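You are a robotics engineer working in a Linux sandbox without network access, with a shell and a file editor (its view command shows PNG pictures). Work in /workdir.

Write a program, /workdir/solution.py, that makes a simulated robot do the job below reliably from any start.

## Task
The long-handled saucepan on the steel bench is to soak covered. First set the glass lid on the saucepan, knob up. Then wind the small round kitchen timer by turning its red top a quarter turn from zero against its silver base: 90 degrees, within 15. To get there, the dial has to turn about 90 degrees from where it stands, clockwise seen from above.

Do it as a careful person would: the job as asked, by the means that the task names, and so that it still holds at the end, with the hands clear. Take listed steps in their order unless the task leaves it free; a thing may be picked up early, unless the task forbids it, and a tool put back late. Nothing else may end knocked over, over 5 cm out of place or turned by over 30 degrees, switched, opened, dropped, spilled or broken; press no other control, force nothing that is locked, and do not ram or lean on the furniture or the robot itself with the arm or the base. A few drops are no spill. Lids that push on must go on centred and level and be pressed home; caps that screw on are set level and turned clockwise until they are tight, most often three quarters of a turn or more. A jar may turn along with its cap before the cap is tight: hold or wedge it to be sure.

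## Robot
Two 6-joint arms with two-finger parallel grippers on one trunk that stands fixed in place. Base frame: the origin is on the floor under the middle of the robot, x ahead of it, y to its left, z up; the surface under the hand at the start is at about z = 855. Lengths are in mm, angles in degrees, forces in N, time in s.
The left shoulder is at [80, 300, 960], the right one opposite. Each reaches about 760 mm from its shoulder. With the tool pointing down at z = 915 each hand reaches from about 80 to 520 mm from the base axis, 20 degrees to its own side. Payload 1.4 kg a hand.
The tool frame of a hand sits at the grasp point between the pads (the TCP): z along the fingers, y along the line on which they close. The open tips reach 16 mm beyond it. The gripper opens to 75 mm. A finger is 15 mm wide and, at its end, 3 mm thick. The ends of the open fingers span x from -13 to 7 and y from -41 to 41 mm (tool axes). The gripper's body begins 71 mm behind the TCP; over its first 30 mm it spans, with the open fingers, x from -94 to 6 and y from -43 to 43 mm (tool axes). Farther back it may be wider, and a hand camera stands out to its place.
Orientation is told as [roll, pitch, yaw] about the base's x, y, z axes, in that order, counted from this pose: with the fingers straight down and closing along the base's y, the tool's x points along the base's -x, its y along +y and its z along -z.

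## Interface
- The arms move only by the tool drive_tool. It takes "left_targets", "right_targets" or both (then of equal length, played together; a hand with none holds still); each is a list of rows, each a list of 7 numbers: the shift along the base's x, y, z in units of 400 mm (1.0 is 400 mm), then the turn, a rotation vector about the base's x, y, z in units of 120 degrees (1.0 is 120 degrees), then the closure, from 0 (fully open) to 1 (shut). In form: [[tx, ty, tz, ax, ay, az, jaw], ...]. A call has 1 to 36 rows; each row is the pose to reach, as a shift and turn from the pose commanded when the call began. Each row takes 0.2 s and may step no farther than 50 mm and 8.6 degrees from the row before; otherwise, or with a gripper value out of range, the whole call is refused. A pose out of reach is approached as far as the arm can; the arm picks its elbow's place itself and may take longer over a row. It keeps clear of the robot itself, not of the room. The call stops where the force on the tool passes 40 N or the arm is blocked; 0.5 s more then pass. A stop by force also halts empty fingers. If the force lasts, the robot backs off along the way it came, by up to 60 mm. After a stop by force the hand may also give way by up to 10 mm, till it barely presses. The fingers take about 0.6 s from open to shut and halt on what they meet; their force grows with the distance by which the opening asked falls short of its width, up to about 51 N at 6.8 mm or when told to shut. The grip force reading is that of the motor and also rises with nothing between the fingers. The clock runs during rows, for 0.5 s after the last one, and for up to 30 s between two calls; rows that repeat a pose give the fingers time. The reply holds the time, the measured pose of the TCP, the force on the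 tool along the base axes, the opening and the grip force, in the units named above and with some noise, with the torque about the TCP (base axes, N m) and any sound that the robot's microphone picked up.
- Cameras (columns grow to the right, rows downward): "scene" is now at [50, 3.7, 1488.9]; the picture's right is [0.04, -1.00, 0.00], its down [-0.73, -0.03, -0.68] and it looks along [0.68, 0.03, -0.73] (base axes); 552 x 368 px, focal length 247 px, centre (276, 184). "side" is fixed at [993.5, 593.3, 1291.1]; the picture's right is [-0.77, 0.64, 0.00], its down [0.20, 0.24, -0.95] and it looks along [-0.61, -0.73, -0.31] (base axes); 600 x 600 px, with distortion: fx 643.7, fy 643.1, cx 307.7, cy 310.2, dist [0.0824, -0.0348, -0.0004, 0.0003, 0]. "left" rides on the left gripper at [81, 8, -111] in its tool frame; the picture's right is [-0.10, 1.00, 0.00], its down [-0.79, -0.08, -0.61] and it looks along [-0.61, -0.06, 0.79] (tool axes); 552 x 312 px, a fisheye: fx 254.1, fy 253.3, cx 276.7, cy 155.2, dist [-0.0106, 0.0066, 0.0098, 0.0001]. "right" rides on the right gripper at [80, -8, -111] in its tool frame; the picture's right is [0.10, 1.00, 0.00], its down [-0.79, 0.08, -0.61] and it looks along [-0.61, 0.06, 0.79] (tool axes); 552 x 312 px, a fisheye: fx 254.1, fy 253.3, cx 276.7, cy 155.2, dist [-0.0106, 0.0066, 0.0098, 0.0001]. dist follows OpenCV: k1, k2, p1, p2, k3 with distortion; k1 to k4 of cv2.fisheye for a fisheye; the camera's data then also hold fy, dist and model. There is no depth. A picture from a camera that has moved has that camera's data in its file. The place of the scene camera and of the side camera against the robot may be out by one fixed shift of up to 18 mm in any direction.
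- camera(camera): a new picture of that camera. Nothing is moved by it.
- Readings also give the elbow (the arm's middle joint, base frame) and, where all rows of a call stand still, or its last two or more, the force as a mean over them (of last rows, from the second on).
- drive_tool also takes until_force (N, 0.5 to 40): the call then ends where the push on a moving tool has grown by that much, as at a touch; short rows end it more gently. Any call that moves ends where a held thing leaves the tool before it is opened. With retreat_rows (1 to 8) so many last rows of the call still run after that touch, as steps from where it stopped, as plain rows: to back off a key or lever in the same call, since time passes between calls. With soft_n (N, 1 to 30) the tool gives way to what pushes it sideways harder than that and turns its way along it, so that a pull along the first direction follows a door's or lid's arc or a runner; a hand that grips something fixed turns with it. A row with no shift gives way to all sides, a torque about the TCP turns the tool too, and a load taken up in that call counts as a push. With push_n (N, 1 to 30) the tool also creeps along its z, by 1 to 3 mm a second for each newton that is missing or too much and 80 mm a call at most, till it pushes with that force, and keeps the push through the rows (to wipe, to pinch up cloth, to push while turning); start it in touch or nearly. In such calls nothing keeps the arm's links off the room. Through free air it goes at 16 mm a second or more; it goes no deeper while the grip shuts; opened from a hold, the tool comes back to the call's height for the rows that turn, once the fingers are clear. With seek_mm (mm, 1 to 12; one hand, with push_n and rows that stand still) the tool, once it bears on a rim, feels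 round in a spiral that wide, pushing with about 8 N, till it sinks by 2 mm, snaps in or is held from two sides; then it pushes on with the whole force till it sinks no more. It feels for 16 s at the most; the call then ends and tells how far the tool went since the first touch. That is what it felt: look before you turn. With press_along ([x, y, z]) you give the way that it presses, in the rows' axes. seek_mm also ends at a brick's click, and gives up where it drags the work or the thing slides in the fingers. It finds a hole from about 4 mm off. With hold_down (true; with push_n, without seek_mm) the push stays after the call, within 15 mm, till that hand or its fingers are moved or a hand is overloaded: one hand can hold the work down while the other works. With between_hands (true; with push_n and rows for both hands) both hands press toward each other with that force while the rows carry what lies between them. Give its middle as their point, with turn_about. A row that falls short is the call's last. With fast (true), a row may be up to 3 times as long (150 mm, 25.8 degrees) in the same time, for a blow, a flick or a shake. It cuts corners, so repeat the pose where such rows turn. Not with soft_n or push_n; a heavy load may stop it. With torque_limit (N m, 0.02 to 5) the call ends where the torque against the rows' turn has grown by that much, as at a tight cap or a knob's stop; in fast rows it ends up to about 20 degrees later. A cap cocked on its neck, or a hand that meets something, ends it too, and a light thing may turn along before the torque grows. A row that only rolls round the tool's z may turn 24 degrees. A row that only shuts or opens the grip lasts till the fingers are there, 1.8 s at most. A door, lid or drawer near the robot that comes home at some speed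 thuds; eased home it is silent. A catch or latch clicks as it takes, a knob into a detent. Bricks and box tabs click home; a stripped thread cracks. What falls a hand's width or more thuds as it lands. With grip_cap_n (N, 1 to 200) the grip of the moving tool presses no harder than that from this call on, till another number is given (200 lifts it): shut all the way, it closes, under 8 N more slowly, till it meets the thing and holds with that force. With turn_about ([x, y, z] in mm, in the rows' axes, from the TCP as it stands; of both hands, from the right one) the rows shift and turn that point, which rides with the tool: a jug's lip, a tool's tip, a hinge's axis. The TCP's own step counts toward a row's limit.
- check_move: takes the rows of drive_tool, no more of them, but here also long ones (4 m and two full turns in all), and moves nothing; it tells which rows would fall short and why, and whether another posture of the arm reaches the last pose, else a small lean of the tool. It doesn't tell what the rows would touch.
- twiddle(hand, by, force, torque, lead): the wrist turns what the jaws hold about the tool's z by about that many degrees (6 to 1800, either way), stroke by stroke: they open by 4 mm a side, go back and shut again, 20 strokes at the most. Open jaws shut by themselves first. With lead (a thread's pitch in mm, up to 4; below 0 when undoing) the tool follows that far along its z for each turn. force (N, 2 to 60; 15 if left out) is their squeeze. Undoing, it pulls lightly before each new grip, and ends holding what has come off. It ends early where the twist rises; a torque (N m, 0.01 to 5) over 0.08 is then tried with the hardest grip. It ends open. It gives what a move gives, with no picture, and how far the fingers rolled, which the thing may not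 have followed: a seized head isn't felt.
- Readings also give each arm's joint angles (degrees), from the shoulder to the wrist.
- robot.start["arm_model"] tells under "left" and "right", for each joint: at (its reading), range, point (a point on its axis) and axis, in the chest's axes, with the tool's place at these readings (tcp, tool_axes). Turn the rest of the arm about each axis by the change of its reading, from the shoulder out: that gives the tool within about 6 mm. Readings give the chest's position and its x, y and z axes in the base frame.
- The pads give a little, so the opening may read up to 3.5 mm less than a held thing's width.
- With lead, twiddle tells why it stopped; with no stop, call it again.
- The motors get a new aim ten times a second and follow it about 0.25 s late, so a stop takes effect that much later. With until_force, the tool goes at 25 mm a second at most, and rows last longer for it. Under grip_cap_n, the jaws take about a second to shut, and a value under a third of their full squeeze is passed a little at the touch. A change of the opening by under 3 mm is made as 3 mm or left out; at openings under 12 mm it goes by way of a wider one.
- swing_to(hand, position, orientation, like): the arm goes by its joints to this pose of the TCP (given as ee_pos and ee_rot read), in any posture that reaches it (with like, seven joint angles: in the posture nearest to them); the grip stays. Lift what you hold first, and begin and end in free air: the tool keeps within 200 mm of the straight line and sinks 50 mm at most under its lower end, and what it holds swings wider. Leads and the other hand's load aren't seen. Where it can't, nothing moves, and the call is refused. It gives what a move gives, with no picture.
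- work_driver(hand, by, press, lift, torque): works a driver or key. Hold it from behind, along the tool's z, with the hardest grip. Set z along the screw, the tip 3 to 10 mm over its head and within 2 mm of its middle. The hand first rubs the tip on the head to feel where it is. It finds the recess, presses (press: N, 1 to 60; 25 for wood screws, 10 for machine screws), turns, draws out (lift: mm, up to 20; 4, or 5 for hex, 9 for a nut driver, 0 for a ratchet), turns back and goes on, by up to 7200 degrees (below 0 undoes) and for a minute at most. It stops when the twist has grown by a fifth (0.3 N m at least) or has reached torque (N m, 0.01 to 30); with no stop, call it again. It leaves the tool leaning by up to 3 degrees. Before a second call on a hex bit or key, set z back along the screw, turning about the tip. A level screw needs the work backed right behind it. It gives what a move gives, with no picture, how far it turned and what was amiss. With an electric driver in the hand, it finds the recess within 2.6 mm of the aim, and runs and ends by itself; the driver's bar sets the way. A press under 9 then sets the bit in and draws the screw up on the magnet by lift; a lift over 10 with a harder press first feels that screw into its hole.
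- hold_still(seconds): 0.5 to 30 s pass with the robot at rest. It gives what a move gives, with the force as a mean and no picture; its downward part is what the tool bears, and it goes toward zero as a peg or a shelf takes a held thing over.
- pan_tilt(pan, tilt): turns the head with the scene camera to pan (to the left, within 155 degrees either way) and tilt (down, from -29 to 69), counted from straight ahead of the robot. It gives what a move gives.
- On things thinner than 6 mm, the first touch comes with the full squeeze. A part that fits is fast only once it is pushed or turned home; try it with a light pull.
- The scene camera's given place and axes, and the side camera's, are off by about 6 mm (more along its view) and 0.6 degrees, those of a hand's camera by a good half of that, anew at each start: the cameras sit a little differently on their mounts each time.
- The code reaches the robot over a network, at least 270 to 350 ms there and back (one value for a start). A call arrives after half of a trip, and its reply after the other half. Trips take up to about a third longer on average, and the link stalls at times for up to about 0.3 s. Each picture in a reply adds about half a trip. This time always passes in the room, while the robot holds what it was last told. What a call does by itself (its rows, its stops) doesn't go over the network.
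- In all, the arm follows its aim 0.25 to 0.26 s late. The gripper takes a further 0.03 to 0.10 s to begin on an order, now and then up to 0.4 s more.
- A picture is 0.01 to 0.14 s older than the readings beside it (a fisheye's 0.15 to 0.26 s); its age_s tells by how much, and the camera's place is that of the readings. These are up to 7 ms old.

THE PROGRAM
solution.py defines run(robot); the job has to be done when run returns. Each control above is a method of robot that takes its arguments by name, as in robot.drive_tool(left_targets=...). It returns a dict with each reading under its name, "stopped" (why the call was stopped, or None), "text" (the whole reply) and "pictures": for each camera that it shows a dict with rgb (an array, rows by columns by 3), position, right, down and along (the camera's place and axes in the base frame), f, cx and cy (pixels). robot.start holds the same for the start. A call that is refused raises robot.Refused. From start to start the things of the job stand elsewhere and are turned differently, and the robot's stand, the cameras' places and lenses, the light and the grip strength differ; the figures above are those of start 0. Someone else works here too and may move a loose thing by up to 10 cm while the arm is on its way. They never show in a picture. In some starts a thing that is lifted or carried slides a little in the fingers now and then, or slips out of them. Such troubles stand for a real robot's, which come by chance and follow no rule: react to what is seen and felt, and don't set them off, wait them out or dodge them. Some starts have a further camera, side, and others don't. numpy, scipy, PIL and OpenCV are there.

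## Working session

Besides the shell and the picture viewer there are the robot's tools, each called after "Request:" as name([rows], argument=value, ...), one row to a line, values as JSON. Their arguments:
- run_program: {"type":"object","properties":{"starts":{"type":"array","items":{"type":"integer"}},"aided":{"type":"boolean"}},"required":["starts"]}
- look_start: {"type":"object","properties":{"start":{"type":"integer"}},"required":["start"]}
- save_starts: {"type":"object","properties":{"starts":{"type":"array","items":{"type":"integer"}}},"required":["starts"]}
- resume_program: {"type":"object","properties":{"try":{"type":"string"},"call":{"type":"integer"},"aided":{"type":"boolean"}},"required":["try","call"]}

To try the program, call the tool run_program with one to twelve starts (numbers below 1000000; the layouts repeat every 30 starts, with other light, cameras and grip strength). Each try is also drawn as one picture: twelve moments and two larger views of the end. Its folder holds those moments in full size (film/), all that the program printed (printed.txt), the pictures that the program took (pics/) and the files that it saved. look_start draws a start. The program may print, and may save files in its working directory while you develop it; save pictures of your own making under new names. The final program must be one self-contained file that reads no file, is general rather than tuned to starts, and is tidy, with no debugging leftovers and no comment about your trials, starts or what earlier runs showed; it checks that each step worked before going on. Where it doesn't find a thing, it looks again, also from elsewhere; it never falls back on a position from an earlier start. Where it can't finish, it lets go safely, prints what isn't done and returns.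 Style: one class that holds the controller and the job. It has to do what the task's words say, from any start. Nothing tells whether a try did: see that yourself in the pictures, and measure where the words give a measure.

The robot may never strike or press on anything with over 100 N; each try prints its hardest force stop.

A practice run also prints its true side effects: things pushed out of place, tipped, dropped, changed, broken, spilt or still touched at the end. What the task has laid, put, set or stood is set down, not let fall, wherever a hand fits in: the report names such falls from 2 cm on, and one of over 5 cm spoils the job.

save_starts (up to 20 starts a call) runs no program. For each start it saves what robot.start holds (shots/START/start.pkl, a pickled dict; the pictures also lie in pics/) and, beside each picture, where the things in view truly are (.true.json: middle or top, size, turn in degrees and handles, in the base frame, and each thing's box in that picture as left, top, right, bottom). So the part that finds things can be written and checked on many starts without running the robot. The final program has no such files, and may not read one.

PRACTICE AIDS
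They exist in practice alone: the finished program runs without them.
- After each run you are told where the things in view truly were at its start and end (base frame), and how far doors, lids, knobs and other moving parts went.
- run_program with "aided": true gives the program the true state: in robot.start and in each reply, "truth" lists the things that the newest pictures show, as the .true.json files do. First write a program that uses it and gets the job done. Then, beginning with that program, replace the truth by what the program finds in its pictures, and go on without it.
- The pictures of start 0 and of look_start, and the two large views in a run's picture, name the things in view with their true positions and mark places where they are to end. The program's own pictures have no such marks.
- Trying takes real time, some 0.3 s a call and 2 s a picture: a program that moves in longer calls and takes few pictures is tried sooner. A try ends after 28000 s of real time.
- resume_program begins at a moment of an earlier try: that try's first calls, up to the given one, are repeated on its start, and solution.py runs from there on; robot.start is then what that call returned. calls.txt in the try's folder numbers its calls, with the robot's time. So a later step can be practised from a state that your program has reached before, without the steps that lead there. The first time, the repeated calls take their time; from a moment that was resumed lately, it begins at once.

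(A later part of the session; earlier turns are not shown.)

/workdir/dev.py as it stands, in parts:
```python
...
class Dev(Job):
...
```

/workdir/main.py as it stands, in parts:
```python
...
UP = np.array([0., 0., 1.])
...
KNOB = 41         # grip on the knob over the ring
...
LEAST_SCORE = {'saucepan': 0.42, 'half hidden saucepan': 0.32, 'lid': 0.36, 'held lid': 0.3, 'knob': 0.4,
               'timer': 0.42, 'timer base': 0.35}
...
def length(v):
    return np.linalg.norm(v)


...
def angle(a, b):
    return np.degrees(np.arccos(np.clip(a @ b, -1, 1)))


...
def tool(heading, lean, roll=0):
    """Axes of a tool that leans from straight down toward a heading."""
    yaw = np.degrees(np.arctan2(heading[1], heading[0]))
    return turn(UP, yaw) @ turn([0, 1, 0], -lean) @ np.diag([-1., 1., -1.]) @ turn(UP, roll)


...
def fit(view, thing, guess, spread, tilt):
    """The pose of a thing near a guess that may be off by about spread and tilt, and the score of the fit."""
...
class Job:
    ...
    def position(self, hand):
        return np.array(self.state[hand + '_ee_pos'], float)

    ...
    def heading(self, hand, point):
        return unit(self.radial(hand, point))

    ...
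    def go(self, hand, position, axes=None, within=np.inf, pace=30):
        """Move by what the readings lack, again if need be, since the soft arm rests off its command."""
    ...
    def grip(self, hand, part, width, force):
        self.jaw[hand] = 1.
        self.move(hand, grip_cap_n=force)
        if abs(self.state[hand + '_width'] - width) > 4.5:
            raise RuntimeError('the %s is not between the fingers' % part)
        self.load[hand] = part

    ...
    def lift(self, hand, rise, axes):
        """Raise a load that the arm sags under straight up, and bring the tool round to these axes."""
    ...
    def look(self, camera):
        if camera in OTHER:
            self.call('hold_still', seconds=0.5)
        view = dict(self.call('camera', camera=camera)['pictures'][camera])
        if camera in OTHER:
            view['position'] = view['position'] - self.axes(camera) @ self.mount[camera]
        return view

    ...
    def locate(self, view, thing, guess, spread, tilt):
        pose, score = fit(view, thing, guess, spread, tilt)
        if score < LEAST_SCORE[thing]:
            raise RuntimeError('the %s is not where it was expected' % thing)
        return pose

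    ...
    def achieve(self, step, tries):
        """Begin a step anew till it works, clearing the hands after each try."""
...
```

```bash
cd /workdir && sed -n 1,400p main.py
```

```text
"""Cover the saucepan with its glass lid, then wind the kitchen timer a quarter turn.

Lengths are in mm and angles in degrees. The things are all round, so a pose is a pair (centre, axis),
and each is found by fitting its outline to the edges of a picture.
"""
import cv2
import numpy as np
from scipy.spatial.transform import Rotation

UP = np.array([0., 0., 1.])
OTHER = {'left': 'right', 'right': 'left'}
SIDE = {'left': 1, 'right': -1}

BENCH = 855
PAN_RIM = 93      # rim over the bench
LID_RING = 11     # ring of the lid over the bench that it lies on
SEAT = 5          # ring of the seated lid over the rim
KNOB = 41         # grip on the knob over the ring
DIAL = 56         # grip on the dial over the timer's underside
TIP_DEPTH = 16.5  # fingertips under that grip; the base begins at 22
START_YAW = 15    # heading of the left hand as the twist begins
WINDING = 94      # a quarter turn and what the timer runs down while it is put back
RUN_DOWN = 0.1    # degrees a second: one turn an hour

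# An outline is a list of (part, polarity, weight). A part is an arc (radius, height, first and last azimuth
# from the camera's side) or a profile [(radius, height), ...]. Polarity tells which side is the brighter one.
KNOB_PROFILE = [(11, 19.3), (9.5, 29), (19.7, 36.5), (19.7, 43), (14, 45.5), (0, 46.5)]
RING = [((81, 1.3, 0, 70), 0.3, 1), ((80.7, 1.7, 90, 160), 0, 0.5), ((78.7, -2.3, 70, 160), 0.7, 0.8),
        ((89.3, -1.8, 45, 110), 0.1, 1), ((87.7, -5.3, 0, 55), -0.4, 0.7), ((78, -11.5, 110, 165), -0.6, 0.6),
        ((11, 19.3, 0, 80), 0.6, 2)]
PAN = [((87.7, 0, 0, 35), 0.3, 1), ((87.7, -0.5, 35, 135), 0.5, 1), ((88.4, 0, 135, 180), -0.5, 1),
       ((82.5, -6.4, 80, 180), 0.6, 1), ((81.3, -63, 120, 180), -0.7, 1), ([(84.7, -72), (84.7, -15)], -0.4, 0.7)]
OUTLINES = {
    'saucepan': PAN,
    'half hidden saucepan': PAN,
    'lid': RING + [(KNOB_PROFILE, 0.6, 2.5)],
    'held lid': RING + [(KNOB_PROFILE[:2], 0.6, 2.5)],
    'knob': RING[-1:] + [(KNOB_PROFILE, 0.6, 2.5)],
    'timer': [([(31, -8), (29.5, -1.5), (27.5, 2.7), (22.3, 5.5), (0, 7)], 0.8, 1), ((30, -8, 0, 75), 0.8, 1.3),
              ((30.7, -21, 0, 70), -0.6, 1), ((29.3, -53.5, 0, 60), 0, 0.4), ([(30.5, -52), (31, -22)], 0, 0.4)],
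    'timer base': [((28, 0, 90, 180), 0.2, 1), ((28, 0, 0, 70), 0, 0.5), ([(31, -48), (31, -4)], 0.1, 1),
                   ((31, -33, 0, 55), -1, 1.2), ((31, -35.3, 0, 55), 1, 0.7), ((30.7, -49.3, 0, 55), -0.8, 0.5)],
}
LEAST_SCORE = {'saucepan': 0.42, 'half hidden saucepan': 0.32, 'lid': 0.36, 'held lid': 0.3, 'knob': 0.4,
               'timer': 0.42, 'timer base': 0.35}

# The tip of the fingers, and the edge of an open finger as the hand's camera sees it, in tool axes.
FINGERTIP = np.array([6.5, 0., 16.])
FINGER = np.array([(-37, 37.5, -30), (-9.5, 37.5, 12), (6.5, 37.5, 16),
                   (6.5, 40.4, 16), (6.5, 45, -10), (6.5, 51, -25)])


def unit(v):
    return v / (np.linalg.norm(v, axis=-1, keepdims=True) + 1e-12)


def length(v):
    return np.linalg.norm(v)


def level(v):
    return np.array([v[0], v[1], 0.])


def angle(a, b):
    return np.degrees(np.arccos(np.clip(a @ b, -1, 1)))


def turn(axis, degrees):
    return Rotation.from_rotvec(np.radians(degrees) * np.asarray(axis, float)).as_matrix()


def bearing(degrees):
    return turn(UP, degrees)[:, 0]


def rotvec(matrix):
    return Rotation.from_matrix(matrix).as_rotvec(degrees=True)


def between(a, b):
    return turn(unit(np.cross(a, b)), angle(a, b))


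def tool(heading, lean, roll=0):
    """Axes of a tool that leans from straight down toward a heading."""
    yaw = np.degrees(np.arctan2(heading[1], heading[0]))
    return turn(UP, yaw) @ turn([0, 1, 0], -lean) @ np.diag([-1., 1., -1.]) @ turn(UP, roll)


def on_pan(lid):
    return lid[0][2] > BENCH + PAN_RIM / 2


def project(view, points):
    q = (points - view['position']) @ np.array([view['right'], view['down'], view['along']]).T
    radius = np.hypot(q[..., 0], q[..., 1]) + 1e-9
    if view.get('model') == 'fisheye':
        theta = np.arctan2(radius, q[..., 2])
        scale = theta * np.polyval([*view['dist'][::-1], 1], theta ** 2) / radius
    else:
        scale = 1 / np.maximum(q[..., 2], 1)
    return q[..., :2] * scale[..., None] * [view['f'], view.get('fy', view['f'])] + [view['cx'], view['cy']]


def brightness(view):
    return np.sqrt(view['rgb'].mean(axis=2, dtype=np.float32) + 4)


def paleness(view):
    """A grey picture in which red is dark."""
    root = np.sqrt(view['rgb'].astype(np.float32) + 4)
    return root[..., 1] - 0.6 * root[..., 0]


def edges(image):
    """Thin edges at twice the size, with their direction once signed and once unsigned."""
    image = cv2.GaussianBlur(cv2.resize(image, None, fx=2, fy=2, interpolation=cv2.INTER_CUBIC), (0, 0), 1.5)
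    gy, gx = np.gradient(image)
    size = np.hypot(gx, gy) + 1e-9
    c, s = gx / size, gy / size
    v, u = np.indices(size.shape, dtype=np.float32)
    ahead, behind = (cv2.remap(size, u + k * c, v + k * s, cv2.INTER_LINEAR) for k in (1, -1))
    weight = (size >= ahead) * (size > behind) * size ** 2 / (size ** 2 + (2 * np.median(size)) ** 2)
    return weight[..., None] * np.dstack([c, s, c * c - s * s, 2 * c * s])


def support(view, field, points, sides, polarity):
    """How well the edges of a picture bear out each point of an outline."""
    pixels = project(view, points)
    c, s = np.moveaxis(unit(project(view, points + sides) - pixels), -1, 0)
    found = cv2.remap(field, (2 * pixels + 0.5).astype(np.float32), None, cv2.INTER_LINEAR)
    unsigned = found[..., 2] * (c * c - s * s) + found[..., 3] * 2 * c * s
    signed = found[..., 0] * c + found[..., 1] * s
    return unsigned * (1 - abs(polarity)) + signed * polarity


def trace(outline, eye):
    """Points, sides, polarities and weights of an outline about the z axis, seen from (x, 0, z)."""
    pieces = []
    for part, polarity, weight in outline:
        if np.ndim(part) == 1:
            r, z, first, last = part
            spans = [((r, z, np.radians(first)), (r, z, np.radians(last)))]
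        else:
            spans, corner = [], np.pi
            for (r, z), (r1, z1) in zip(part, part[1:]):
                grazing = (r - (r - r1) * (eye[2] - z) / (z1 - z)) / eye[0]
                azimuth = np.arccos(np.clip(grazing, -1, 1))
                if azimuth > corner:
                    spans.append(((r, z, corner), (r, z, azimuth)))
                if abs(grazing) < 1:
                    spans.append(((r, z, azimuth), (r1, z1, azimuth)))
                corner = azimuth
        for a, b in spans:
            size = length([b[0] - a[0], b[1] - a[1], a[0] * (b[2] - a[2])])
            r, z, azimuth = np.linspace(a, b, 2 + int(size / (2 + a[0] / 18))).T
            line = np.c_[r * np.cos(azimuth), r * np.sin(azimuth), z]
            points = (line[1:] + line[:-1]) / 2
            sides = unit(np.cross(np.diff(line, axis=0), eye - points))
            pieces.append(np.c_[points, sides, np.tile([polarity, weight * size / len(points)], (len(points), 1))])
    half = np.vstack(pieces)
    both = np.vstack([half, half * [1, -1, 1, 1, -1, 1, 1, 1]])
    return both[:, :3], both[:, 3:6], both[:, 6], both[:, 7] / both[:, 7].sum()


def frame(view, centre, axis):
    """Axes of a round thing, as rows, with x toward the camera's side."""
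    y = unit(np.cross(axis, view['position'] - centre))
    return np.stack(np.broadcast_arrays(np.cross(y, axis), y, axis), axis=-2)


def search(rate, field, spread, blurs, count):
    """The best rated offset and its score, by breeding trials on ever sharper edges."""
    rng = np.random.default_rng(0)
    trials = rng.normal(size=(count, len(spread)))
    for blur in blurs:
        soft = cv2.GaussianBlur(field, (0, 0), 2 * blur) * (5 * blur)
        for _ in range(3):
            batches = np.array_split(trials, 1 + len(trials) // 2000)
            scores = np.hstack([rate(soft, batch * spread) for batch in batches]) - 0.004 * (trials ** 2).sum(axis=1)
            best = trials[np.argsort(-scores)[:40]]
            a, b, c = best[rng.integers(len(best), size=(3, 500))]
            step = rng.choice([0, 0.6], size=(len(a), 1), p=[0.3, 0.7])
            jitter = 0.4 * blur * rng.normal(size=a.shape) / np.maximum(spread, 4)
            trials = np.vstack([best, a + step * (b - c) + jitter])
    return best[0] * spread, scores.max()


def fit(view, thing, guess, spread, tilt):
    """The pose of a thing near a guess that may be off by about spread and tilt, and the score of the fit."""
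    centre, axis = guess
    axes = frame(view, centre, axis)
    points, sides, polarity, weight = trace(OUTLINES[thing], axes @ (view['position'] - centre))

    def tip(offsets):
        return Rotation.from_rotvec(offsets[..., 3:] @ axes[:2], degrees=True).apply(axis)

    def rate(soft, offsets):
        centres = centre + offsets[:, :3]
        frames = frame(view, centres, tip(offsets))
        return support(view, soft, points @ frames + centres[:, None], sides @ frames, polarity) @ weight

    field = edges(paleness(view) if thing == 'timer' else brightness(view))
    blurs = (4, 2.5, 1.5, 1, 0.8) if view.get('model') == 'fisheye' else (2.5, 1.5, 1, 0.8)
    count = 3000 if np.max(spread) < 20 else 12000
    offset, score = search(rate, field, np.r_[np.ones(3) * spread, tilt, tilt], blurs, count)
    return (centre + offset[:3], tip(offset)), score


def mount_error(view, tcp, axes):
    """How far a hand camera sits from its stated place (tool axes), told by its view of the open fingers."""
    line = np.array([np.interp(np.linspace(0, 5, 41), range(6), column) for column in FINGER.T]).T
    points, sides = [], []
    for mirror in (1, -1):
        edge = tcp + line * [1, mirror, 1] @ axes.T
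        points.append((edge[1:] + edge[:-1]) / 2)
        sides.append(mirror * unit(np.cross(view['position'] - edge[1:], np.diff(edge, axis=0))))
    points, sides = np.vstack(points), np.vstack(sides)

    def rate(soft, shifts):
        return support(view, soft, points + shifts[:, None] @ axes.T, sides, 0.5).mean(axis=1)

    return search(rate, edges(brightness(view)), np.full(3, 4.), (3, 2, 2, 1.5, 1, 1, 0.8, 0.8), 800)


def handle_direction(view, pan):
    """The level direction from the pan's centre in which a bright, narrow strip runs."""
    image = cv2.GaussianBlur(brightness(view), (0, 0), 0.7)
    yaw = np.radians(np.arange(0, 360, 2))
    ways = np.c_[np.cos(yaw), np.sin(yaw), 0 * yaw][:, None]
    spokes = pan + ways * np.arange(120, 240, 8)[:, None] - 6 * UP

    def beside(*offsets):
        pixels = [project(view, spokes + offset * np.cross(UP, ways)).astype(np.float32) for offset in offsets]
        return np.max([cv2.remap(image, p, None, cv2.INTER_LINEAR) for p in pixels], axis=0)

    return ways[np.argmax(np.median(beside(-4, 0, 4) - beside(-20, 20), axis=1)), 0]


def dial_marks(view, timer):
    """The scale on the near side of the dial, unrolled anticlockwise at one column a degree."""
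    centre, top = timer
    x, y, _ = frame(view, centre, top)
    azimuth = np.radians(np.arange(-55, 56))[:, None]
    points = centre + 30.7 * (np.cos(azimuth) * x + np.sin(azimuth) * y) - np.arange(10, 20, 0.5)[:, None, None] * top
    strip = cv2.remap(brightness(view), project(view, points).astype(np.float32), None, cv2.INTER_CUBIC)
    return strip - cv2.blur(strip, (15, 1))


def slippage(before, after):
    """How far the dial has stayed behind the hand whose camera saw these marks, if they tell it clearly."""
    match = cv2.matchTemplate(after, before[2:-2, 5:60], cv2.TM_CCOEFF_NORMED).max(axis=0)
    lag = match.argmax() - 5
    return lag if lag > 3 and match.max() > 0.7 else 0


class Job:
    """Controller and job. A step that finds something amiss raises RuntimeError and is begun anew."""

    def __init__(self, robot):
        self.robot = robot
        self.state = dict(robot.start)
        self.jaw = {hand: 0. for hand in OTHER}
        self.mount = {hand: np.zeros(3) for hand in OTHER}
        self.load = {hand: None for hand in OTHER}
        self.pan = self.handle = None
        self.lid_origin = None
        self.timer_home = self.timer_lean = self.timer_grip = self.marks = None
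        self.tip_aim = TIP_DEPTH
        self.wound = 0.

    def note(self, *a): pass  #dev

    # Readings and reach

    def call(self, control, **arguments):
        """Use a control of the robot; a refusal, a stop or a lost load is a setback."""
        try:
            reply = getattr(self.robot, control)(**arguments)
        except self.robot.Refused as refusal:
            raise RuntimeError('%s was refused: %s' % (control, refusal))
        before = self.state['t']
        self.state.update(reply)
        self.wound = max(self.wound - RUN_DOWN * (self.state['t'] - before), 0)
        for hand, part in self.load.items():
            if part and (not self.held(hand) or hand + ' hand): the held thing left' in str(reply['stopped'])):
                self.load[hand] = None
                raise RuntimeError('the %s slipped out of the %s hand' % (part, hand))
        if reply['stopped']:
            raise RuntimeError(reply['stopped'])
        return reply

    def position(self, hand):
        return np.array(self.state[hand + '_ee_pos'], float)

    def axes(self, hand):
        reading = Rotation.from_euler('xyz', self.state[hand + '_ee_rot'], degrees=True)
        return reading.as_matrix() @ np.diag([-1., 1., -1.])

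    def held(self, hand):
        """The part that is still between the fingers of a hand, if any."""
        return self.load[hand] if self.state[hand + '_width'] > 25 else None

    def radial(self, hand, point):
        return level(point - [60, 300 * SIDE[hand], 0])

    def heading(self, hand, point):
        return unit(self.radial(hand, point))

    def distance(self, hand, point):
        return length(self.radial(hand, point))

    def reach(self, lean, z):
        """How far out the tool gets at this lean and height."""
        s, c = np.sin(np.radians(lean)), np.cos(np.radians(lean))
        return 20 + np.sqrt(max(510 ** 2 - (z + 240 * c + 43 * s - 960) ** 2, 0)) + 240 * s - 43 * c

    def lean_for(self, hand, point, least, most, spare=10):
        need = self.distance(hand, point) + spare
        return next((lean for lean in np.arange(least, most) if self.reach(lean, point[2]) >= need), most)

    # Moving

    def move(self, hand, shift=(0, 0, 0), spin=(0, 0, 0), pace=30, **options):
        """Shift and turn a hand; returns whether the arm could reach that far."""
        shift, spin = np.array(shift, float), np.array(spin, float)
        count = int(np.clip(np.ceil(max(length(shift) / pace, length(spin) / 7)), 1, 35))
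        shares = np.minimum(np.arange(1, count + 2) / count, 1)
        rows = [[*(shift * share / 400), *(spin * share / 120), self.jaw[hand]] for share in shares]
        reply = self.call('drive_tool', **{hand + '_targets': rows}, **options)
        return 'out of reach' not in reply['text']

    def go(self, hand, position, axes=None, within=np.inf, pace=30):
        """Move by what the readings lack, again if need be, since the soft arm rests off its command."""
        for _ in range(4):
            spin = np.zeros(3) if axes is None else rotvec(axes @ self.axes(hand).T)
            reached = self.move(hand, position - self.position(hand), spin, pace)
            if length(position - self.position(hand)) < within:
                break
        return reached

    def grip(self, hand, part, width, force):
        self.jaw[hand] = 1.
        self.move(hand, grip_cap_n=force)
        if abs(self.state[hand + '_width'] - width) > 4.5:
            raise RuntimeError('the %s is not between the fingers' % part)
        self.load[hand] = part

    def release(self, hand):
        self.jaw[hand], self.load[hand] = 0., None
        self.move(hand)

    def park(self, hand):
        here, spot = self.position(hand), np.array([350., 380. * SIDE[hand], BENCH + 190])
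        if here[2] < BENCH + 130:
            self.go(hand, level(here - 50 * self.axes(hand)[:, 2]) + (BENCH + 150) * UP)
        if length(here - spot) > 30:
            self.go(hand, spot, tool(self.heading(hand, spot), 25))

    def lift(self, hand, rise, axes):
        """Raise a load that the arm sags under straight up, and bring the tool round to these axes."""
        start, spin = self.position(hand), rotvec(axes @ self.axes(hand).T)
        self.move(hand, 35 * UP + 6 * self.heading(hand, start), spin / 2 - 3 * axes[:, 1], pace=15)
        for _ in range(8):
            if self.position(hand)[2] - start[2] > rise:
                return
            drift = level(start - self.position(hand))
            self.move(hand, 12 * UP + drift / 2, rotvec(axes @ self.axes(hand).T) / 2)
        raise RuntimeError('the load does not come up')

    def set_down(self, hand, spot, axes, give):
        """Lower the load onto a spot till the hand falls behind its command by give, and let go."""
        self.go(hand, spot + 18 * UP, axes)
        lag = 0
        for _ in range(20):
            before = self.position(hand)
            self.move(hand, level(spot - before) / 2 * (lag < 3) - 5 * UP, pace=3)
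            lag += 5 + self.position(hand)[2] - before[2]
            if lag > give + 25 or (lag > give and before[2] < spot[2] + 8):
                break
        self.release(hand)
        self.move(hand, 70 * UP - 30 * unit(level(axes[:, 2])) - 25 * self.heading(hand, spot))

    # Seeing

    def look(self, camera):
        if camera in OTHER:
            self.call('hold_still', seconds=0.5)
        view = dict(self.call('camera', camera=camera)['pictures'][camera])
        if camera in OTHER:
            view['position'] = view['position'] - self.axes(camera) @ self.mount[camera]
        return view

    def calibrate(self):
        """Correct the place of each hand's camera, if its fingers show clearly."""
        for hand in OTHER:
            error, score = mount_error(self.look(hand), self.position(hand), self.axes(hand))
            self.note('mount', hand, error, score)  #dev
            if score > 0.5:
```

```bash
cd /workdir && sed -n 400,820p main.py
```

```text
            if score > 0.5:
                self.mount[hand] = self.mount[hand] + error

    def locate(self, view, thing, guess, spread, tilt):
        pose, score = fit(view, thing, guess, spread, tilt)
        if score < LEAST_SCORE[thing]:
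            raise RuntimeError('the %s is not where it was expected' % thing)
        return pose

    def views(self):
        """Pictures of the bench from one viewpoint after another."""
        for pan in (0, 25, -25):
            self.call('pan_tilt', pan=pan, tilt=45)
            yield self.look('scene')
        for hand in OTHER:
            self.go(hand, np.array([390., 170. * SIDE[hand], BENCH + 220]), tool(bearing(-35 * SIDE[hand]), 25))
            view = self.look(hand)
            self.park(hand)
            yield view

    def scan(self, view, thing, height):
        """The best fit of a thing that stands upright anywhere within reach."""
        rough = 3 if view.get('model') == 'fisheye' else 0.3
        (centre, _), score = fit(view, thing, (np.array([540., 0., BENCH + height]), UP), [130, 200, 6], rough)
        return centre, score

    def find_pan_and_lid(self):
        """Find the pan and its handle; returns the pose of the lid, on the bench or on the pan."""
        for view in self.views():
            pan, score = self.scan(view, 'saucepan', PAN_RIM)
            if score < 0.47:
                continue
            self.pan, self.handle = pan, handle_direction(view, pan)
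            centre, score = self.scan(view, 'lid', LID_RING)
            if score > 0.42:
                return centre, UP
            fits = [fit(view, 'lid', (pan + SEAT * UP, UP), [spread, spread, 4], 5) for spread in (15, 45)]
            lid, score = max(fits, key=lambda found: found[1])
            if score > 0.42:
                return lid
        raise RuntimeError('the saucepan and its lid were not both found')

    def find_timer(self):
        for view in self.views():
            centre, score = self.scan(view, 'timer', DIAL)
            if score > 0.6:
                return centre
        raise RuntimeError('the timer was not found')

    # The lid

    def face_pan(self, eye):
        out = self.heading(eye, self.pan)
        spot = self.pan - 160 * out + 130 * UP
        if length(spot - self.position(eye)) > 40:
            self.go(eye, spot, tool(out, self.lean_for(eye, spot, 40, 60)), within=10)

    def watch_pan(self, eye):
        """The rim as the free hand's camera sees it; it is known to be level, which rights that view."""
        for _ in range(3):
            self.face_pan(eye)
            view = self.look(eye)
            rim = self.locate(view, 'saucepan', (self.pan, UP), [35, 35, 15], 4)
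            expected, self.pan = self.pan, view['position'] + between(rim[1], UP) @ (rim[0] - view['position'])
            self.pan[2] = BENCH + PAN_RIM
            if length(self.pan - expected) < 40:
                return rim
        raise RuntimeError('the saucepan does not stay in one place')

    def over_rim(self, view, rim, thing, guess, spread):
        """The pose of the lid against the rim's centre, in level axes."""
        upright = between(rim[1], UP)
        centre, axis = self.locate(view, thing, (rim[0] + guess[0] @ upright, guess[1] @ upright), spread, 4)
        return upright @ (centre - rim[0]), upright @ axis

    def pick_lid(self, hand, lid):
        """Close in on the knob look by look and grip it; returns the tool's axes in which the lid hangs level."""
        normal = lid[1]
        knob = lid[0] + KNOB * normal
        out = self.heading(hand, knob)
        lean = 61
        if on_pan(lid):
            lean = self.lean_for(hand, self.pan + (SEAT + KNOB + 40) * UP, 54, 76) + 4
            lean = max(lean - np.degrees(np.arcsin(normal @ out)), self.lean_for(hand, knob, 45, 76))
        spot = knob - 95 * out + 55 * UP
        self.go(hand, spot, tool(out, self.lean_for(hand, spot, 42, 70)))
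        stages = ('lid', 25, 4, 50, 45, 18, 6), ('knob', 8, 3, 20, 0, 0, 4), ('knob', 4, 2, 12, 0, 0, 3)
        for part, spread, tilt, most, back, above, within in stages:
            lid = self.locate(self.look(hand), part, lid, spread, tilt)
            expected, knob = knob, lid[0] + KNOB * lid[1]
            if length(knob - expected) > most:
                raise RuntimeError('the lid has moved')
            out = self.heading(hand, knob)
            self.go(hand, knob - back * out + above * UP, tool(out, lean), within, pace=20)
        self.grip(hand, 'knob', 40, 200)
        self.lid_origin = self.position(hand), self.axes(hand)
        return between(normal, UP) @ self.axes(hand)

    def free_lid(self, hand):
        """Draw the lid out from under the pan's handle before it rises."""
        spot, axes = self.lid_origin
        aside = np.cross(UP, self.handle)
        aside *= -np.sign(aside @ self.heading(hand, spot))
        offset = spot - self.pan
        pull = max(135 - offset @ aside, 0) * (offset @ self.handle > 0) * aside
        self.lift(hand, 10, axes)
        self.move(hand, pull + 5 * UP)
        self.lid_origin = spot + pull, axes
        self.go(hand, level(self.position(hand)) + (self.pan[2] + 100) * UP)

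    def hover_lid(self, hand, flat, rim):
        """Steer the lid over the rim by the other hand's camera, with its far edge low if the arm reaches."""
        out = self.heading(hand, self.pan)
        flat = between(unit(level(flat[:, 2])), out) @ flat
        flat_lean = angle(flat[:, 2], -UP)
        over = self.pan + (SEAT + KNOB + 30) * UP
        lean = self.lean_for(hand, over, flat_lean - 4, flat_lean + 8, spare=0)
        pitch = lean - flat_lean
        short = max(5, self.distance(hand, self.pan) - self.reach(lean, over[2]))
        pitched = turn(np.cross(UP, out), -pitch)
        self.note('lay', hand, 'flat', flat_lean, 'pitch', pitch, 'short', short)  #dev
        self.go(hand, over + 15 * UP - (short + 10) * out, pitched @ flat)
        hang, spread, reached = -KNOB * pitched[:, 2] - self.pan, 16, True
        for look in range(5):
            view, here = self.look(OTHER[hand]), self.position(hand)
            rim = self.locate(view, 'half hidden saucepan', rim, [12, 12, 3], 1)
            offset, normal = self.over_rim(view, rim, 'held lid', (here + hang, pitched[:, 2]), spread)
            hang, spread = offset - here, 10
            if not reached:
                short = max(short, 2 - offset @ out)
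            miss, fix = level(-short * out - offset), between(normal, pitched[:, 2])
            spot = here + miss + KNOB * (fix @ normal - normal) + (SEAT - offset[2]) * UP
            axes = fix @ self.axes(hand)
            self.note('hover', offset, normal, miss, rotvec(fix), reached)  #dev
            if look and length(miss) < 3 and length(rotvec(fix)) < 2.5:
                break
            reached = self.go(hand, spot + (36 - 3 * look) * UP, axes)
        return spot, axes, pitch, rim

    def lay_lid(self, hand, flat, rim):
        """Lower the lid till the rim bears it, tucking a low far edge in; returns where it then lies."""
        eye, out = OTHER[hand], self.heading(hand, self.pan)
        spot, axes, pitch, rim = self.hover_lid(hand, flat, rim)
        lag = 0
        for _ in range(26):
            before = self.position(hand)
            if before[2] > spot[2] + 14 + 1.5 * max(pitch, 0):
                self.move(hand, 0.7 * level(spot - before) - 6 * UP, rotvec(axes @ self.axes(hand).T) / 2, pace=4)
                continue
            self.move(hand, 2.5 * out * (lag > 3 and pitch < 0) - 6 * UP, pace=4)
            lag += 6 + min(self.position(hand)[2] - before[2], 3)
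            self.note('down', lag, self.position(hand) - spot)  #dev
            if lag > (38 if pitch < 3 else 22):
                break
        else:
            raise RuntimeError('the lid does not come to rest on the rim')
        self.release(hand)
        self.move(hand, 45 * UP - 90 * out)
        return self.over_rim(self.look(eye), rim, 'lid', (6 * UP, UP), [12, 12, 4])

    def cover_pan(self):
        """The nearer hand lays the lid while the other one watches, until the lid is seen to sit level."""
        lid = self.find_pan_and_lid()
        for _ in range(4):
            hand = min(('right', 'left'), key=lambda arm: self.distance(arm, lid[0]))
            self.face_pan(OTHER[hand])
            flat = self.pick_lid(hand, lid)
            if on_pan(lid):
                self.lift(hand, 35, flat)
                rim = self.watch_pan(OTHER[hand])
            else:
                rim = self.watch_pan(OTHER[hand])
                self.free_lid(hand)
            offset, axis = self.lay_lid(hand, flat, rim)
            self.note('LAID', offset, angle(axis, UP))  #dev
            if angle(axis, UP) < 1.7 and offset[2] < 5.7:
                return
            lid = self.pan + offset, axis
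        raise RuntimeError('the lid does not sit level')

    def return_lid(self, hand):
        spot, axes = self.lid_origin
        self.go(hand, level(spot) + max(self.position(hand)[2], spot[2] + 18) * UP, axes)
        self.set_down(hand, spot, axes, give=20)

    def confirm_lid(self):
        if not on_pan(self.find_pan_and_lid()):
            self.cover_pan()

    # The timer

    def take_dial(self, timer, axes):
        """Close in on the dial, and grip it with the fingertips just short of the base."""
        for spread, tilt, most, above, within in ((25, 4, 50, 32, 4), (8, 3, 20, 9, 3), (5, 2, 12, 0, 2)):
            expected, timer = timer[0], self.locate(self.look('left'), 'timer', timer, spread, tilt)
            centre, top = timer
            if length(centre - expected) > most:
                raise RuntimeError('the timer has moved')
            out = np.cross(axes[:, 1], top)
            tips = centre + (above - self.tip_aim) * top - (1 + above / 3) * out
            self.go('left', tips - axes @ FINGERTIP, axes, within, pace=15)
        self.grip('left', 'dial', 61, 40)
        self.remember_grip(timer)
        return timer

    def remember_grip(self, timer):
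        self.timer_grip = (timer[0] - self.position('left')) @ self.axes('left'), timer[1] @ self.axes('left')

    def held_timer(self):
        centre, top = self.timer_grip
        return self.position('left') + self.axes('left') @ centre, self.axes('left') @ top

    def see_held_timer(self):
        """Look how the timer sits in the left hand, in which it may have slid."""
        view = self.look('left')
        timer = self.locate(view, 'timer', self.held_timer(), 6, 5)
        self.remember_grip(timer)
        self.marks = dial_marks(view, timer)
        self.note('in hand', *self.timer_grip)  #dev
        return timer

    def is_wound(self):
        return abs(self.wound - 90) < 9

    def dial_axes(self, place):
        """The left hand's heading swings evenly about its arm's line, so the base ends facing as it did."""
        return tool(turn(UP, 45 - self.wound) @ self.heading('left', place), self.timer_lean)

    def pick_timer(self, dial):
        home = self.timer_home[0] if self.timer_home else dial
        self.timer_lean = max(self.lean_for('left', place + 50 * UP, 25, 50, spare=45) for place in (dial, home))
        axes = self.dial_axes(dial)
        self.go('left', dial + 85 * UP - 40 * unit(level(axes[:, 2])) - 30 * self.heading('left', dial), axes)
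        timer = self.take_dial((dial, UP), axes)
        self.timer_home = self.timer_home or timer
        self.move('left', 40 * UP, pace=15)

    def carry_timer(self, goal):
        """Take the timer round the pan, upright and low over the bench."""
        a, b = level(self.position('left') - self.pan), level(goal - self.pan)
        middle = self.pan + unit(unit(a) + unit(b)) * (length(a) + length(b)) / 2
        for place in (middle, goal):
            self.go('left', level(place) + (BENCH + DIAL + 40) * UP, self.dial_axes(place), pace=20)

    def raise_timer(self):
        """Hold the timer in front of the pan, just high enough for the right hand to fit in beside it."""
        spot = np.array([min(self.pan[0] - 205, 445), 175, BENCH + DIAL + 112])
        self.carry_timer(spot)
        self.go('left', spot, tool(bearing(START_YAW), self.timer_lean), within=8, pace=15)
        centre, top = self.see_held_timer()
        depth = (centre - self.position('left') - self.axes('left') @ FINGERTIP) @ top
        self.note('depth', depth)  #dev
        if not 9 < depth < 21:
            self.tip_aim = np.clip(self.tip_aim + (TIP_DEPTH - depth) / 2, 11, 20)
            raise RuntimeError('the left hand has no clean grip on the dial')
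        return centre, top

    def take_base(self, timer):
        """Grip the base from the right, with level fingers."""
        base, out, before = (timer[0] - DIAL * timer[1], -timer[1]), bearing(90), self.position('left')
        self.go('right', base[0] - 120 * out + 25 * UP, tool(out, 88))
        for spread, tilt, gap, within in ((18, 7, 60, 4), (6, 2, 28, 2.5), (4, 1, 1, 2.5)):
            base = self.locate(self.look('right'), 'timer base', base, spread, tilt)
            tipped = between(UP, -base[1])
            self.note('in', self.axes('right').T @ (base[0] - self.position('right')))  #dev
            self.go('right', base[0] + tipped @ (8 * UP - gap * out), tipped @ tool(out, 92), within, pace=15)
        self.note('in', self.axes('right').T @ (fit(self.look('right'), 'timer base', base, 4, 1)[0][0] - self.position('right')), 'pushed', self.position('left') - before)  #dev
        if length(self.position('left') - before) > 8:
            raise RuntimeError('the right hand pushes the timer away')
        self.grip('right', 'base', 61, 40)

    def twist(self):
        """Turn the dial clockwise, counting the turn of the left hand against the right one, less any slippage."""
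        first = {hand: self.axes(hand) for hand in OTHER}
        already, marks = self.wound, self.marks
        for _ in range(3):
            try:
                self.move('left', spin=(self.wound - WINDING) * UP)
            finally:
                yaw = {hand: rotvec(self.axes(hand) @ first[hand].T)[2] for hand in OTHER}
                self.wound = already + yaw['right'] - yaw['left']
            self.note('wound', self.wound)  #dev
            if abs(self.wound - WINDING) < 2.5:
                break
        self.see_held_timer()
        self.wound -= slippage(marks, self.marks)
        self.note('after', self.wound, cv2.matchTemplate(self.marks, marks[2:-2, 5:60], cv2.TM_CCOEFF_NORMED).max(), self.state['left_joint angles'])  #dev

    def leave_base(self):
        """Hand the timer back to the left hand, which grips the dial anew if it has lost it."""
        if not self.held('left'):
            dial = self.position('right') + (DIAL - 8) * UP
            axes = tool(bearing(START_YAW - self.wound), self.timer_lean)
            self.release('left')
            self.go('left', dial - 40 * axes[:, 2], axes)
            self.take_dial((dial, UP), axes)
        self.release('right')
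        self.move('right', -90 * self.axes('right')[:, 2])
        self.park('right')

    def return_timer(self):
        """Stand the timer where it was first taken from, however it now sits in the fingers."""
        home, upright = self.timer_home
        self.carry_timer(home)
        self.works(self.see_held_timer)
        centre, top = self.held_timer()
        spot = home + self.position('left') - centre
        self.set_down('left', spot, between(top, upright) @ self.axes('left'), give=3.5)

    def wind_timer(self):
        """The left hand brings the timer up by its dial, turns that against the right hand and puts it back."""
        self.pick_timer(self.find_timer())
        if not self.is_wound():
            self.take_base(self.raise_timer())
            self.twist()
            self.leave_base()
        self.return_timer()
        self.locate(self.look('left'), 'timer', self.timer_home, 12, 3)
        if not self.is_wound():
            raise RuntimeError('the dial has turned by %.0f degrees' % self.wound)

    # The job

    def clear(self, hand):
        """Put down whatever a hand holds and bring it out of the way."""
        if self.held(hand) == 'knob':
            self.return_lid(hand)
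        elif self.held(hand) == 'base':
            self.leave_base()
        elif self.held(hand) == 'dial':
            self.return_timer()
        elif self.jaw[hand]:
            self.release(hand)
        beside_timer = self.held(OTHER[hand]) == 'dial' and self.axes(hand)[2, 2] > -0.2
        if beside_timer:
            self.move(hand, -60 * self.axes(hand)[:, 2])
        self.park(hand)

    def clear_hands(self):
        for hand in ('right', 'left'):
            if not any(self.works(self.clear, hand) for _ in range(3)):
                print('The %s hand could not be cleared.' % hand)

    def works(self, step, *arguments):
        try:
            step(*arguments)
        except RuntimeError as trouble:
            print('Setback:', trouble)
            self.note('SETBACK', trouble)  #dev
            return False
        return True

    def achieve(self, step, tries):
        """Begin a step anew till it works, clearing the hands after each try."""
        for _ in range(tries):
            worked = self.works(step)
            self.clear_hands()
            if worked:
                return True
        return False

    def run(self):
        self.achieve(self.calibrate, 2)
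        if not self.achieve(self.cover_pan, 12):
            print('Not done: the lid is not seated on the saucepan, and the timer is not wound.')
        elif not self.achieve(self.wind_timer, 12):
            print('Not done: the lid is on, but the timer is not wound and back in its place.')
        elif not self.achieve(self.confirm_lid, 2):
            print('Not done: the timer is wound, but the lid can no longer be seen on the saucepan.')
        else:
            print('Done: the lid is on and the timer is wound by about %.0f degrees.' % self.wound)


def run(robot):
    Job(robot).run()
```

```bash
cd /workdir && cp main.py main_v34.py && python - <<'E'
s=open('main.py').read()
old="""        stages = ('lid', 25, 4, 50, 45, 18, 6), ('knob', 8, 3, 20, 0, 0, 4), ('knob', 4, 2, 12, 0, 0, 3)
        for part, spread, tilt, most, back, above, within in stages:
            lid = self.locate(self.look(hand), part, lid, spread, tilt)
            expected, knob = knob, lid[0] + KNOB * lid[1]
            if length(knob - expected) > most:
                raise RuntimeError('the lid has moved')
            out = self.heading(hand, knob)
            self.go(hand, knob - back * out + above * UP, tool(out, lean), within, pace=20)
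        self.grip(hand, 'knob', 40, 200)
"""
new="""        stages = ('lid', 25, 4, 50, 45, 18, 6), ('knob', 8, 3, 20, 0, 0, 4), ('knob', 4, 2, 12, 0, 0, 3)
        for part, spread, tilt, most, back, above, within in stages:
            lid, score = fit(self.look(hand), part, lid, spread, tilt)
            if score < LEAST_SCORE[part]:
                if length(knob - self.position(hand)) < 8:
                    break  # from this close the lid's edge can hide the knob; the grip tells whether it is there
                raise RuntimeError('the %s is not where it was expected' % part)
            expected, knob = knob, lid[0] + KNOB * lid[1]
            if length(knob - expected) > most:
                raise RuntimeError('the lid has moved')
            out = self.heading(hand, knob)
            self.go(hand, knob - back * out + above * UP, tool(out, lean), within, pace=20)
        self.grip(hand, 'knob', 40, 200)
"""
assert old in s
s=s.replace(old,new)
old="""                self.lift(hand, 35, flat)
"""
new="""                self.lift(hand, 35, tool(self.heading(hand, self.pan), angle(flat[:, 2], -UP)))
"""
assert old in s
s=s.replace(old,new)
open('main.py','w').write(s)
E
cat fin.sh; cat x9.py; cat dev.py | head -80; cat lg.sh; diff main_v29.py main_v34.py | head -150
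```

```text
#!/bin/bash
grep -v '#dev$' main.py | cat -s | python -c "
import sys,re
s=sys.stdin.read()
s=re.sub(r'\n\n(def |class )',r'\n\n\n\1',s)
sys.stdout.write(s)" > solution.py
python -m py_compile solution.py; awk 'length>120{print FILENAME": "FNR": "length}' solution.py; wc solution.py

def run(robot):
    j = Dev(robot)
    try:
        j.achieve(j.calibrate, 1)
        print(j.achieve(j.cover_pan, 3))
    except Exception: print(traceback.format_exc()[-900:])
    finally: pickle.dump(j.shots, open('shots.pkl', 'wb'))


import pickle, time, traceback
np.set_printoptions(precision=1, suppress=True, linewidth=200)
_fit = fit
class Dev(Job):
    def __init__(s, robot):
        s.truth = {}; s.shots = []; s.f = open('debug.txt', 'w'); s.n = 0
        s.take(robot.start); super().__init__(robot)
        global fit
        def fit(view, thing, guess, spread, tilt):
            t = time.process_time(); pose, score = _fit(view, thing, guess, spread, tilt)
            view['fits'].append(dict(thing=thing, guess=guess, spread=spread, tilt=tilt, pose=pose, score=score))
            s.note('fit', view['cam'], view['k'], thing, 'score %.2f' % score, pose[0], 'off', pose[0] - guess[0], 'tip', angle(pose[1], guess[1]), 'cpu', time.process_time() - t)
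            return pose, score
    def take(s, o):
        for t in o.get('truth') or []: s.truth[t['name']] = t
    def note(s, *a):
        print('   #', *[np.round(x, 1) if isinstance(x, float) else (x.round(2) if isinstance(x, np.ndarray) else x) for x in a], file=s.f, flush=True)
    def call(s, name, **k):
        s.n += 1
        try: return super().call(name, **k)
        finally: s.log(name, k, s.state)
    def log(s, name, k, o):
        s.take(o)
        if name == 'drive_tool':
            h = 'left' if 'left_targets' in k else 'right'; r = np.array(k[h + '_targets'][-1]); T = s.truth; tr = ''
            try:
                l, t, p = T['saucepan lid'], T['kitchen timer'], T['saucepan']; a = np.radians(p['yaw'])
                tr = '| lid %s %s pan %s tim %s %s %s' % (l['centre'], l['tilt'], np.array(p['centre'][:2]) - 83 * np.array([np.cos(a), np.sin(a)]), t['centre'], t['tilt'], T['dial']['now'])
            except KeyError: pass
            print(s.n, s.state['t'], h, r[:3] * 400, r[3:6] * 120, r[6], '->', s.position(h), s.state[h + '_ee_rot'], s.state[h + '_width'], 'el', s.state[h + '_joint angles'][3], 'F', s.state[h + '_wrist_force'], tr, o['stopped'] or '', file=s.f, flush=True)
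        if o.get('stopped'): s.note('TEXT', name, repr(o.get('stopped')), o['text'][:300].replace('\n', ' / '))
    def look(s, cam):
        v = super().look(cam); v.update(cam=cam, k=len(s.shots), n=s.n, fits=[], truth=dict(s.truth), state={k: x for k, x in s.state.items() if k not in ('pictures', 'truth', 'arm_model')})
        s.shots.append(v); return v

def run(robot):
    j = Dev(robot)
    try: j.run()
    except Exception: print(traceback.format_exc()[-900:])
    finally: pickle.dump(j.shots, open('shots.pkl', 'wb'))
#!/bin/bash
# lg.sh run [from-regex] [n] : compact log
sed 's/ F \[[^]]*\]//; s/ cpu.*//; s/  */ /g' runs/$1/debug.txt | awk -v p="${2:-.}" '$0~p{f=1} f' | head -${3:-60} | cut -c1-${4:-200}
20a21
> START_YAW = 15    # heading of the left hand as the twist begins
89a91,94
> def on_pan(lid):
>     return lid[0][2] > BENCH + PAN_RIM / 2
> 
> 
272a278
>         """Use a control of the robot; a refusal, a stop or a lost load is a setback."""
279a286,291
>         for hand, part in self.load.items():
>             if part and (not self.held(hand) or hand + ' hand): the held thing left' in str(reply['stopped'])):
>                 self.load[hand] = None
>                 raise RuntimeError('the %s slipped out of the %s hand' % (part, hand))
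>         if reply['stopped']:
>             raise RuntimeError(reply['stopped'])
320,325d331
<         for holder, part in self.load.items():
<             if part and (not self.held(holder) or holder + ' hand): the held thing left' in str(reply['stopped'])):
<                 self.load[holder] = None
<                 raise RuntimeError('the %s slipped out of the %s hand' % (part, holder))
<         if reply['stopped']:
<             raise RuntimeError(reply['stopped'])
355,358c361,364
<     def lift(self, hand, rise):
<         """Raise a load that the arm sags under, keeping its place and lean."""
<         start, axes = self.position(hand), self.axes(hand)
<         self.move(hand, 35 * UP + 6 * self.heading(hand, start), -3 * axes[:, 1], pace=15)
---
>     def lift(self, hand, rise, axes):
>         """Raise a load that the arm sags under straight up, and bring the tool round to these axes."""
>         start, spin = self.position(hand), rotvec(axes @ self.axes(hand).T)
>         self.move(hand, 35 * UP + 6 * self.heading(hand, start), spin / 2 - 3 * axes[:, 1], pace=15)
420a427
>         """Find the pan and its handle; returns the pose of the lid, on the bench or on the pan."""
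429,430c436,437
<             on_pan = [fit(view, 'lid', (pan + SEAT * UP, UP), [spread, spread, 4], 5) for spread in (15, 45)]
<             lid, score = max(on_pan, key=lambda found: found[1])
---
>             fits = [fit(view, 'lid', (pan + SEAT * UP, UP), [spread, spread, 4], 5) for spread in (15, 45)]
>             lid, score = max(fits, key=lambda found: found[1])
469c476
<         """Take the lid by its knob; returns the tool's axes in which it would hang level."""
---
>         """Close in on the knob look by look and grip it; returns the tool's axes in which the lid hangs level."""
474c481
<         if lid[0][2] > BENCH + PAN_RIM / 2:
---
>         if on_pan(lid):
498c505
<         self.lift(hand, 10)
---
>         self.lift(hand, 10, axes)
553a561
>         """The nearer hand lays the lid while the other one watches, until the lid is seen to sit level."""
559,560c567,568
<             if lid[0][2] > BENCH + PAN_RIM / 2:
<                 self.lift(hand, 35)
---
>             if on_pan(lid):
>                 self.lift(hand, 35, flat)
578c586
<         if self.find_pan_and_lid()[0][2] < BENCH + PAN_RIM / 2:
---
>         if not on_pan(self.find_pan_and_lid()):
640c648
<         self.go('left', spot, tool(bearing(15), self.timer_lean), within=8, pace=15)
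---
>         self.go('left', spot, tool(bearing(START_YAW), self.timer_lean), within=8, pace=15)
683c691,692
<             dial, axes = self.position('right') + (DIAL - 8) * UP, tool(bearing(15 - self.wound), self.timer_lean)
---
>             dial = self.position('right') + (DIAL - 8) * UP
>             axes = tool(bearing(START_YAW - self.wound), self.timer_lean)
700a710
>         """The left hand brings the timer up by its dial, turns that against the right hand and puts it back."""
723c733,734
<         if self.axes(hand)[2, 2] > -0.2 and self.held(OTHER[hand]):
---
>         beside_timer = self.held(OTHER[hand]) == 'dial' and self.axes(hand)[2, 2] > -0.2
>         if beside_timer:
```

```bash
cd /workdir && cat > x10.py <<'E'

def run(robot):
    j = Dev(robot)
    try:
        j.achieve(j.calibrate, 1)
        print(j.achieve(j.cover_pan, 12))
    except Exception: print(traceback.format_exc()[-900:])
    finally: pickle.dump(j.shots, open('shots.pkl', 'wb'))
E
cat main.py dev.py x10.py > solution.py && python -m py_compile solution.py
```

```text
(no output)
```

Request:
run_program(starts=[221,224,236,101], aided=true)

```text
start 221: the program ran to its end; ended at 281 s after 181 calls; force stops 0; side effects: none; picture: runs/036_start221/film.png
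truly, at the start (base frame, mm): saucepan lid middle [620.0, -120.0, 884.0], turned -90.0 degrees; saucepan middle [680.0, 17.0, 904.0], turned -90.0 degrees; dial middle [542.0, 325.0, 903.0], turned to 0.0 degrees (shut 0.0, open 355.0); kitchen timer middle [542.0, 325.0, 872.0], turned -32.0 degrees; cutlery drawer middle [614.0, -375.0, 680.0], slid to 0.0 (shut 0.0, open 400.0); utensil drawer middle [619.0, 95.0, 704.0], slid to 0.0 (shut 0.0, open 400.0); carrot end middle [835.0, 325.0, 863.0], turned -10.0 degrees; steam pan middle [810.0, -460.0, 905.0], turned -90.0 degrees
truly, at the end (base frame, mm): saucepan lid middle [691.0, 98.0, 971.0], turned -90.0 degrees; saucepan middle [690.0, 14.0, 904.0], turned -90.0 degrees; dial middle [542.0, 325.0, 903.0], turned to 0.0 degrees (shut 0.0, open 355.0); kitchen timer middle [542.0, 325.0, 872.0], turned -32.0 degrees; cutlery drawer middle [614.0, -375.0, 680.0], slid to 0.0 (shut 0.0, open 400.0)
truly, parts that move: dial turns from 0 (shut) to 355 (open) degrees: 0 at the start, 0 to 0 on the way, 0 at the end; cutlery drawer slides from 0 (shut) to 400 (open) mm: 0 at the start, 0 to 0 on the way, 0 at the end; utensil drawer slides from 0 (shut) to 400 (open) mm: 0 at the start, 0 to 0 on the way, 0 at the end; towel drawer slides from 0 (shut) to 400 (open) mm: 0 at the start, 0 to 0 on the way, 0 at the end; sanitiser pump slides from 0 (shut) to 20 (open) mm: -0 at the start, -0 to -0 on the way, -0 at the end; dish soap pump slides from 0 (shut) to 20 (open) mm: -0 at the start, -0 to -0 on the way, -0 at the end
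Setback: the knob slipped out of the right hand
Setback: the knob slipped out of the right hand
Setback: the knob slipped out of the right hand
True

start 224: the program ran to its end; ended at 158 s after 104 calls; force stops 0; side effects: none; picture: runs/036_start224/film.png
truly, at the start (base frame, mm): saucepan lid middle [620.0, -170.0, 884.0], turned -90.0 degrees; saucepan middle [680.0, -33.0, 904.0], turned -90.0 degrees; dial middle [491.0, 87.0, 903.0], turned to 0.0 degrees (shut 0.0, open 355.0); kitchen timer middle [491.0, 87.0, 872.0], turned -52.0 degrees; cutlery drawer middle [614.0, -425.0, 680.0], slid to 0.0 (shut 0.0, open 400.0); utensil drawer middle [619.0, 45.0, 704.0], slid to 0.0 (shut 0.0, open 400.0); sponge middle [720.0, 580.0, 871.0]; carrot end middle [835.0, 275.0, 863.0], turned -10.0 degrees
truly, at the end (base frame, mm): saucepan lid middle [697.0, 45.0, 970.0], turned -79.0 degrees; saucepan middle [695.0, -39.0, 904.0], turned -92.0 degrees; dial middle [491.0, 87.0, 903.0], turned to 0.0 degrees (shut 0.0, open 355.0); kitchen timer middle [491.0, 87.0, 872.0], turned -52.0 degrees
truly, parts that move: dial turns from 0 (shut) to 355 (open) degrees: 0 at the start, 0 to 0 on the way, 0 at the end; cutlery drawer slides from 0 (shut) to 400 (open) mm: 0 at the start, 0 to 0 on the way, 0 at the end; utensil drawer slides from 0 (shut) to 400 (open) mm: 0 at the start, 0 to 0 on the way, 0 at the end; towel drawer slides from 0 (shut) to 400 (open) mm: 0 at the start, 0 to 0 on the way, 0 at the end; sanitiser pump slides from 0 (shut) to 20 (open) mm: -0 at the start, -0 to -0 on the way, -0 at the end; dish soap pump slides from 0 (shut) to 20 (open) mm: -0 at the start, -0 to -0 on the way, -0 at the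 end
True

start 236: the program ran to its end; ended at 144 s after 89 calls; force stops 0; side effects: none; picture: runs/036_start236/film.png
truly, at the start (base frame, mm): saucepan lid middle [570.0, -120.0, 884.0], turned -90.0 degrees; saucepan middle [630.0, 17.0, 904.0], turned -90.0 degrees; dial middle [577.0, 245.0, 903.0], turned to 0.0 degrees (shut 0.0, open 355.0); kitchen timer middle [577.0, 245.0, 872.0], turned -53.0 degrees; cutlery drawer middle [564.0, -375.0, 680.0], slid to 0.0 (shut 0.0, open 400.0); utensil drawer middle [569.0, 95.0, 704.0], slid to 0.0 (shut 0.0, open 400.0); carrot end middle [785.0, 325.0, 863.0], turned -10.0 degrees; steam pan middle [760.0, -460.0, 905.0], turned -90.0 degrees; sponge middle [670.0, 630.0, 871.0]; scouring pad middle [800.0, -140.0, 860.0], turned -90.0 degrees
truly, at the end (base frame, mm): saucepan lid middle [630.0, 100.0, 970.0], turned -65.0 degrees; saucepan middle [630.0, 17.0, 904.0], turned -90.0 degrees; dial middle [577.0, 245.0, 903.0], turned to 0.0 degrees (shut 0.0, open 355.0); kitchen timer middle [577.0, 245.0, 872.0], turned -53.0 degrees; cutlery drawer middle [564.0, -375.0, 680.0], slid to 0.0 (shut 0.0, open 400.0); sponge middle [670.0, 630.0, 871.0]; steam pan middle [760.0, -460.0, 905.0], turned -90.0 degrees
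truly, parts that move: dial turns from 0 (shut) to 355 (open) degrees: 0 at the start, 0 to 0 on the way, 0 at the end; cutlery drawer slides from 0 (shut) to 400 (open) mm: 0 at the start, 0 to 0 on the way, 0 at the end; utensil drawer slides from 0 (shut) to 400 (open) mm: 0 at the start, 0 to 0 on the way, 0 at the end; sanitiser pump slides from 0 (shut) to 20 (open) mm: -0 at the start, -0 to -0 on the way, -0 at the end; dish soap pump slides from 0 (shut) to 20 (open) mm: -0 at the start, -0 to -0 on the way, -0 at the end
Setback: the lid has moved
Setback: the knob slipped out of the right hand
True

start 101: the program ran to its end; ended at 215 s after 143 calls; force stops 0; side effects: none; picture: runs/036_start101/film.png
truly, at the start (base frame, mm): saucepan lid middle [620.0, -120.0, 884.0], turned -90.0 degrees; saucepan middle [680.0, 17.0, 904.0], turned -90.0 degrees; dial middle [542.0, 325.0, 903.0], turned to 0.0 degrees (shut 0.0, open 355.0); kitchen timer middle [542.0, 325.0, 872.0], turned -32.0 degrees; cutlery drawer middle [614.0, -375.0, 680.0], slid to 0.0 (shut 0.0, open 400.0); utensil drawer middle [619.0, 95.0, 704.0], slid to 0.0 (shut 0.0, open 400.0); carrot end middle [835.0, 325.0, 863.0], turned -10.0 degrees; steam pan middle [810.0, -460.0, 905.0], turned -90.0 degrees
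truly, at the end (base frame, mm): saucepan lid middle [694.0, 96.0, 970.0], turned -80.0 degrees; saucepan middle [691.0, 13.0, 904.0], turned -92.0 degrees; dial middle [542.0, 325.0, 903.0], turned to 0.0 degrees (shut 0.0, open 355.0); kitchen timer middle [542.0, 325.0, 872.0], turned -32.0 degrees; cutlery drawer middle [614.0, -375.0, 680.0], slid to 0.0 (shut 0.0, open 400.0)
truly, parts that move: dial turns from 0 (shut) to 355 (open) degrees: 0 at the start, 0 to 0 on the way, 0 at the end; cutlery drawer slides from 0 (shut) to 400 (open) mm: 0 at the start, 0 to 0 on the way, 0 at the end; utensil drawer slides from 0 (shut) to 400 (open) mm: 0 at the start, 0 to 0 on the way, 0 at the end; sanitiser pump slides from 0 (shut) to 20 (open) mm: -0 at the start, -0 to -0 on the way, -0 at the end; dish soap pump slides from 0 (shut) to 20 (open) mm: -0 at the start, -0 to -0 on the way, -0 at the end
Setback: the saucepan is not where it was expected
True
```

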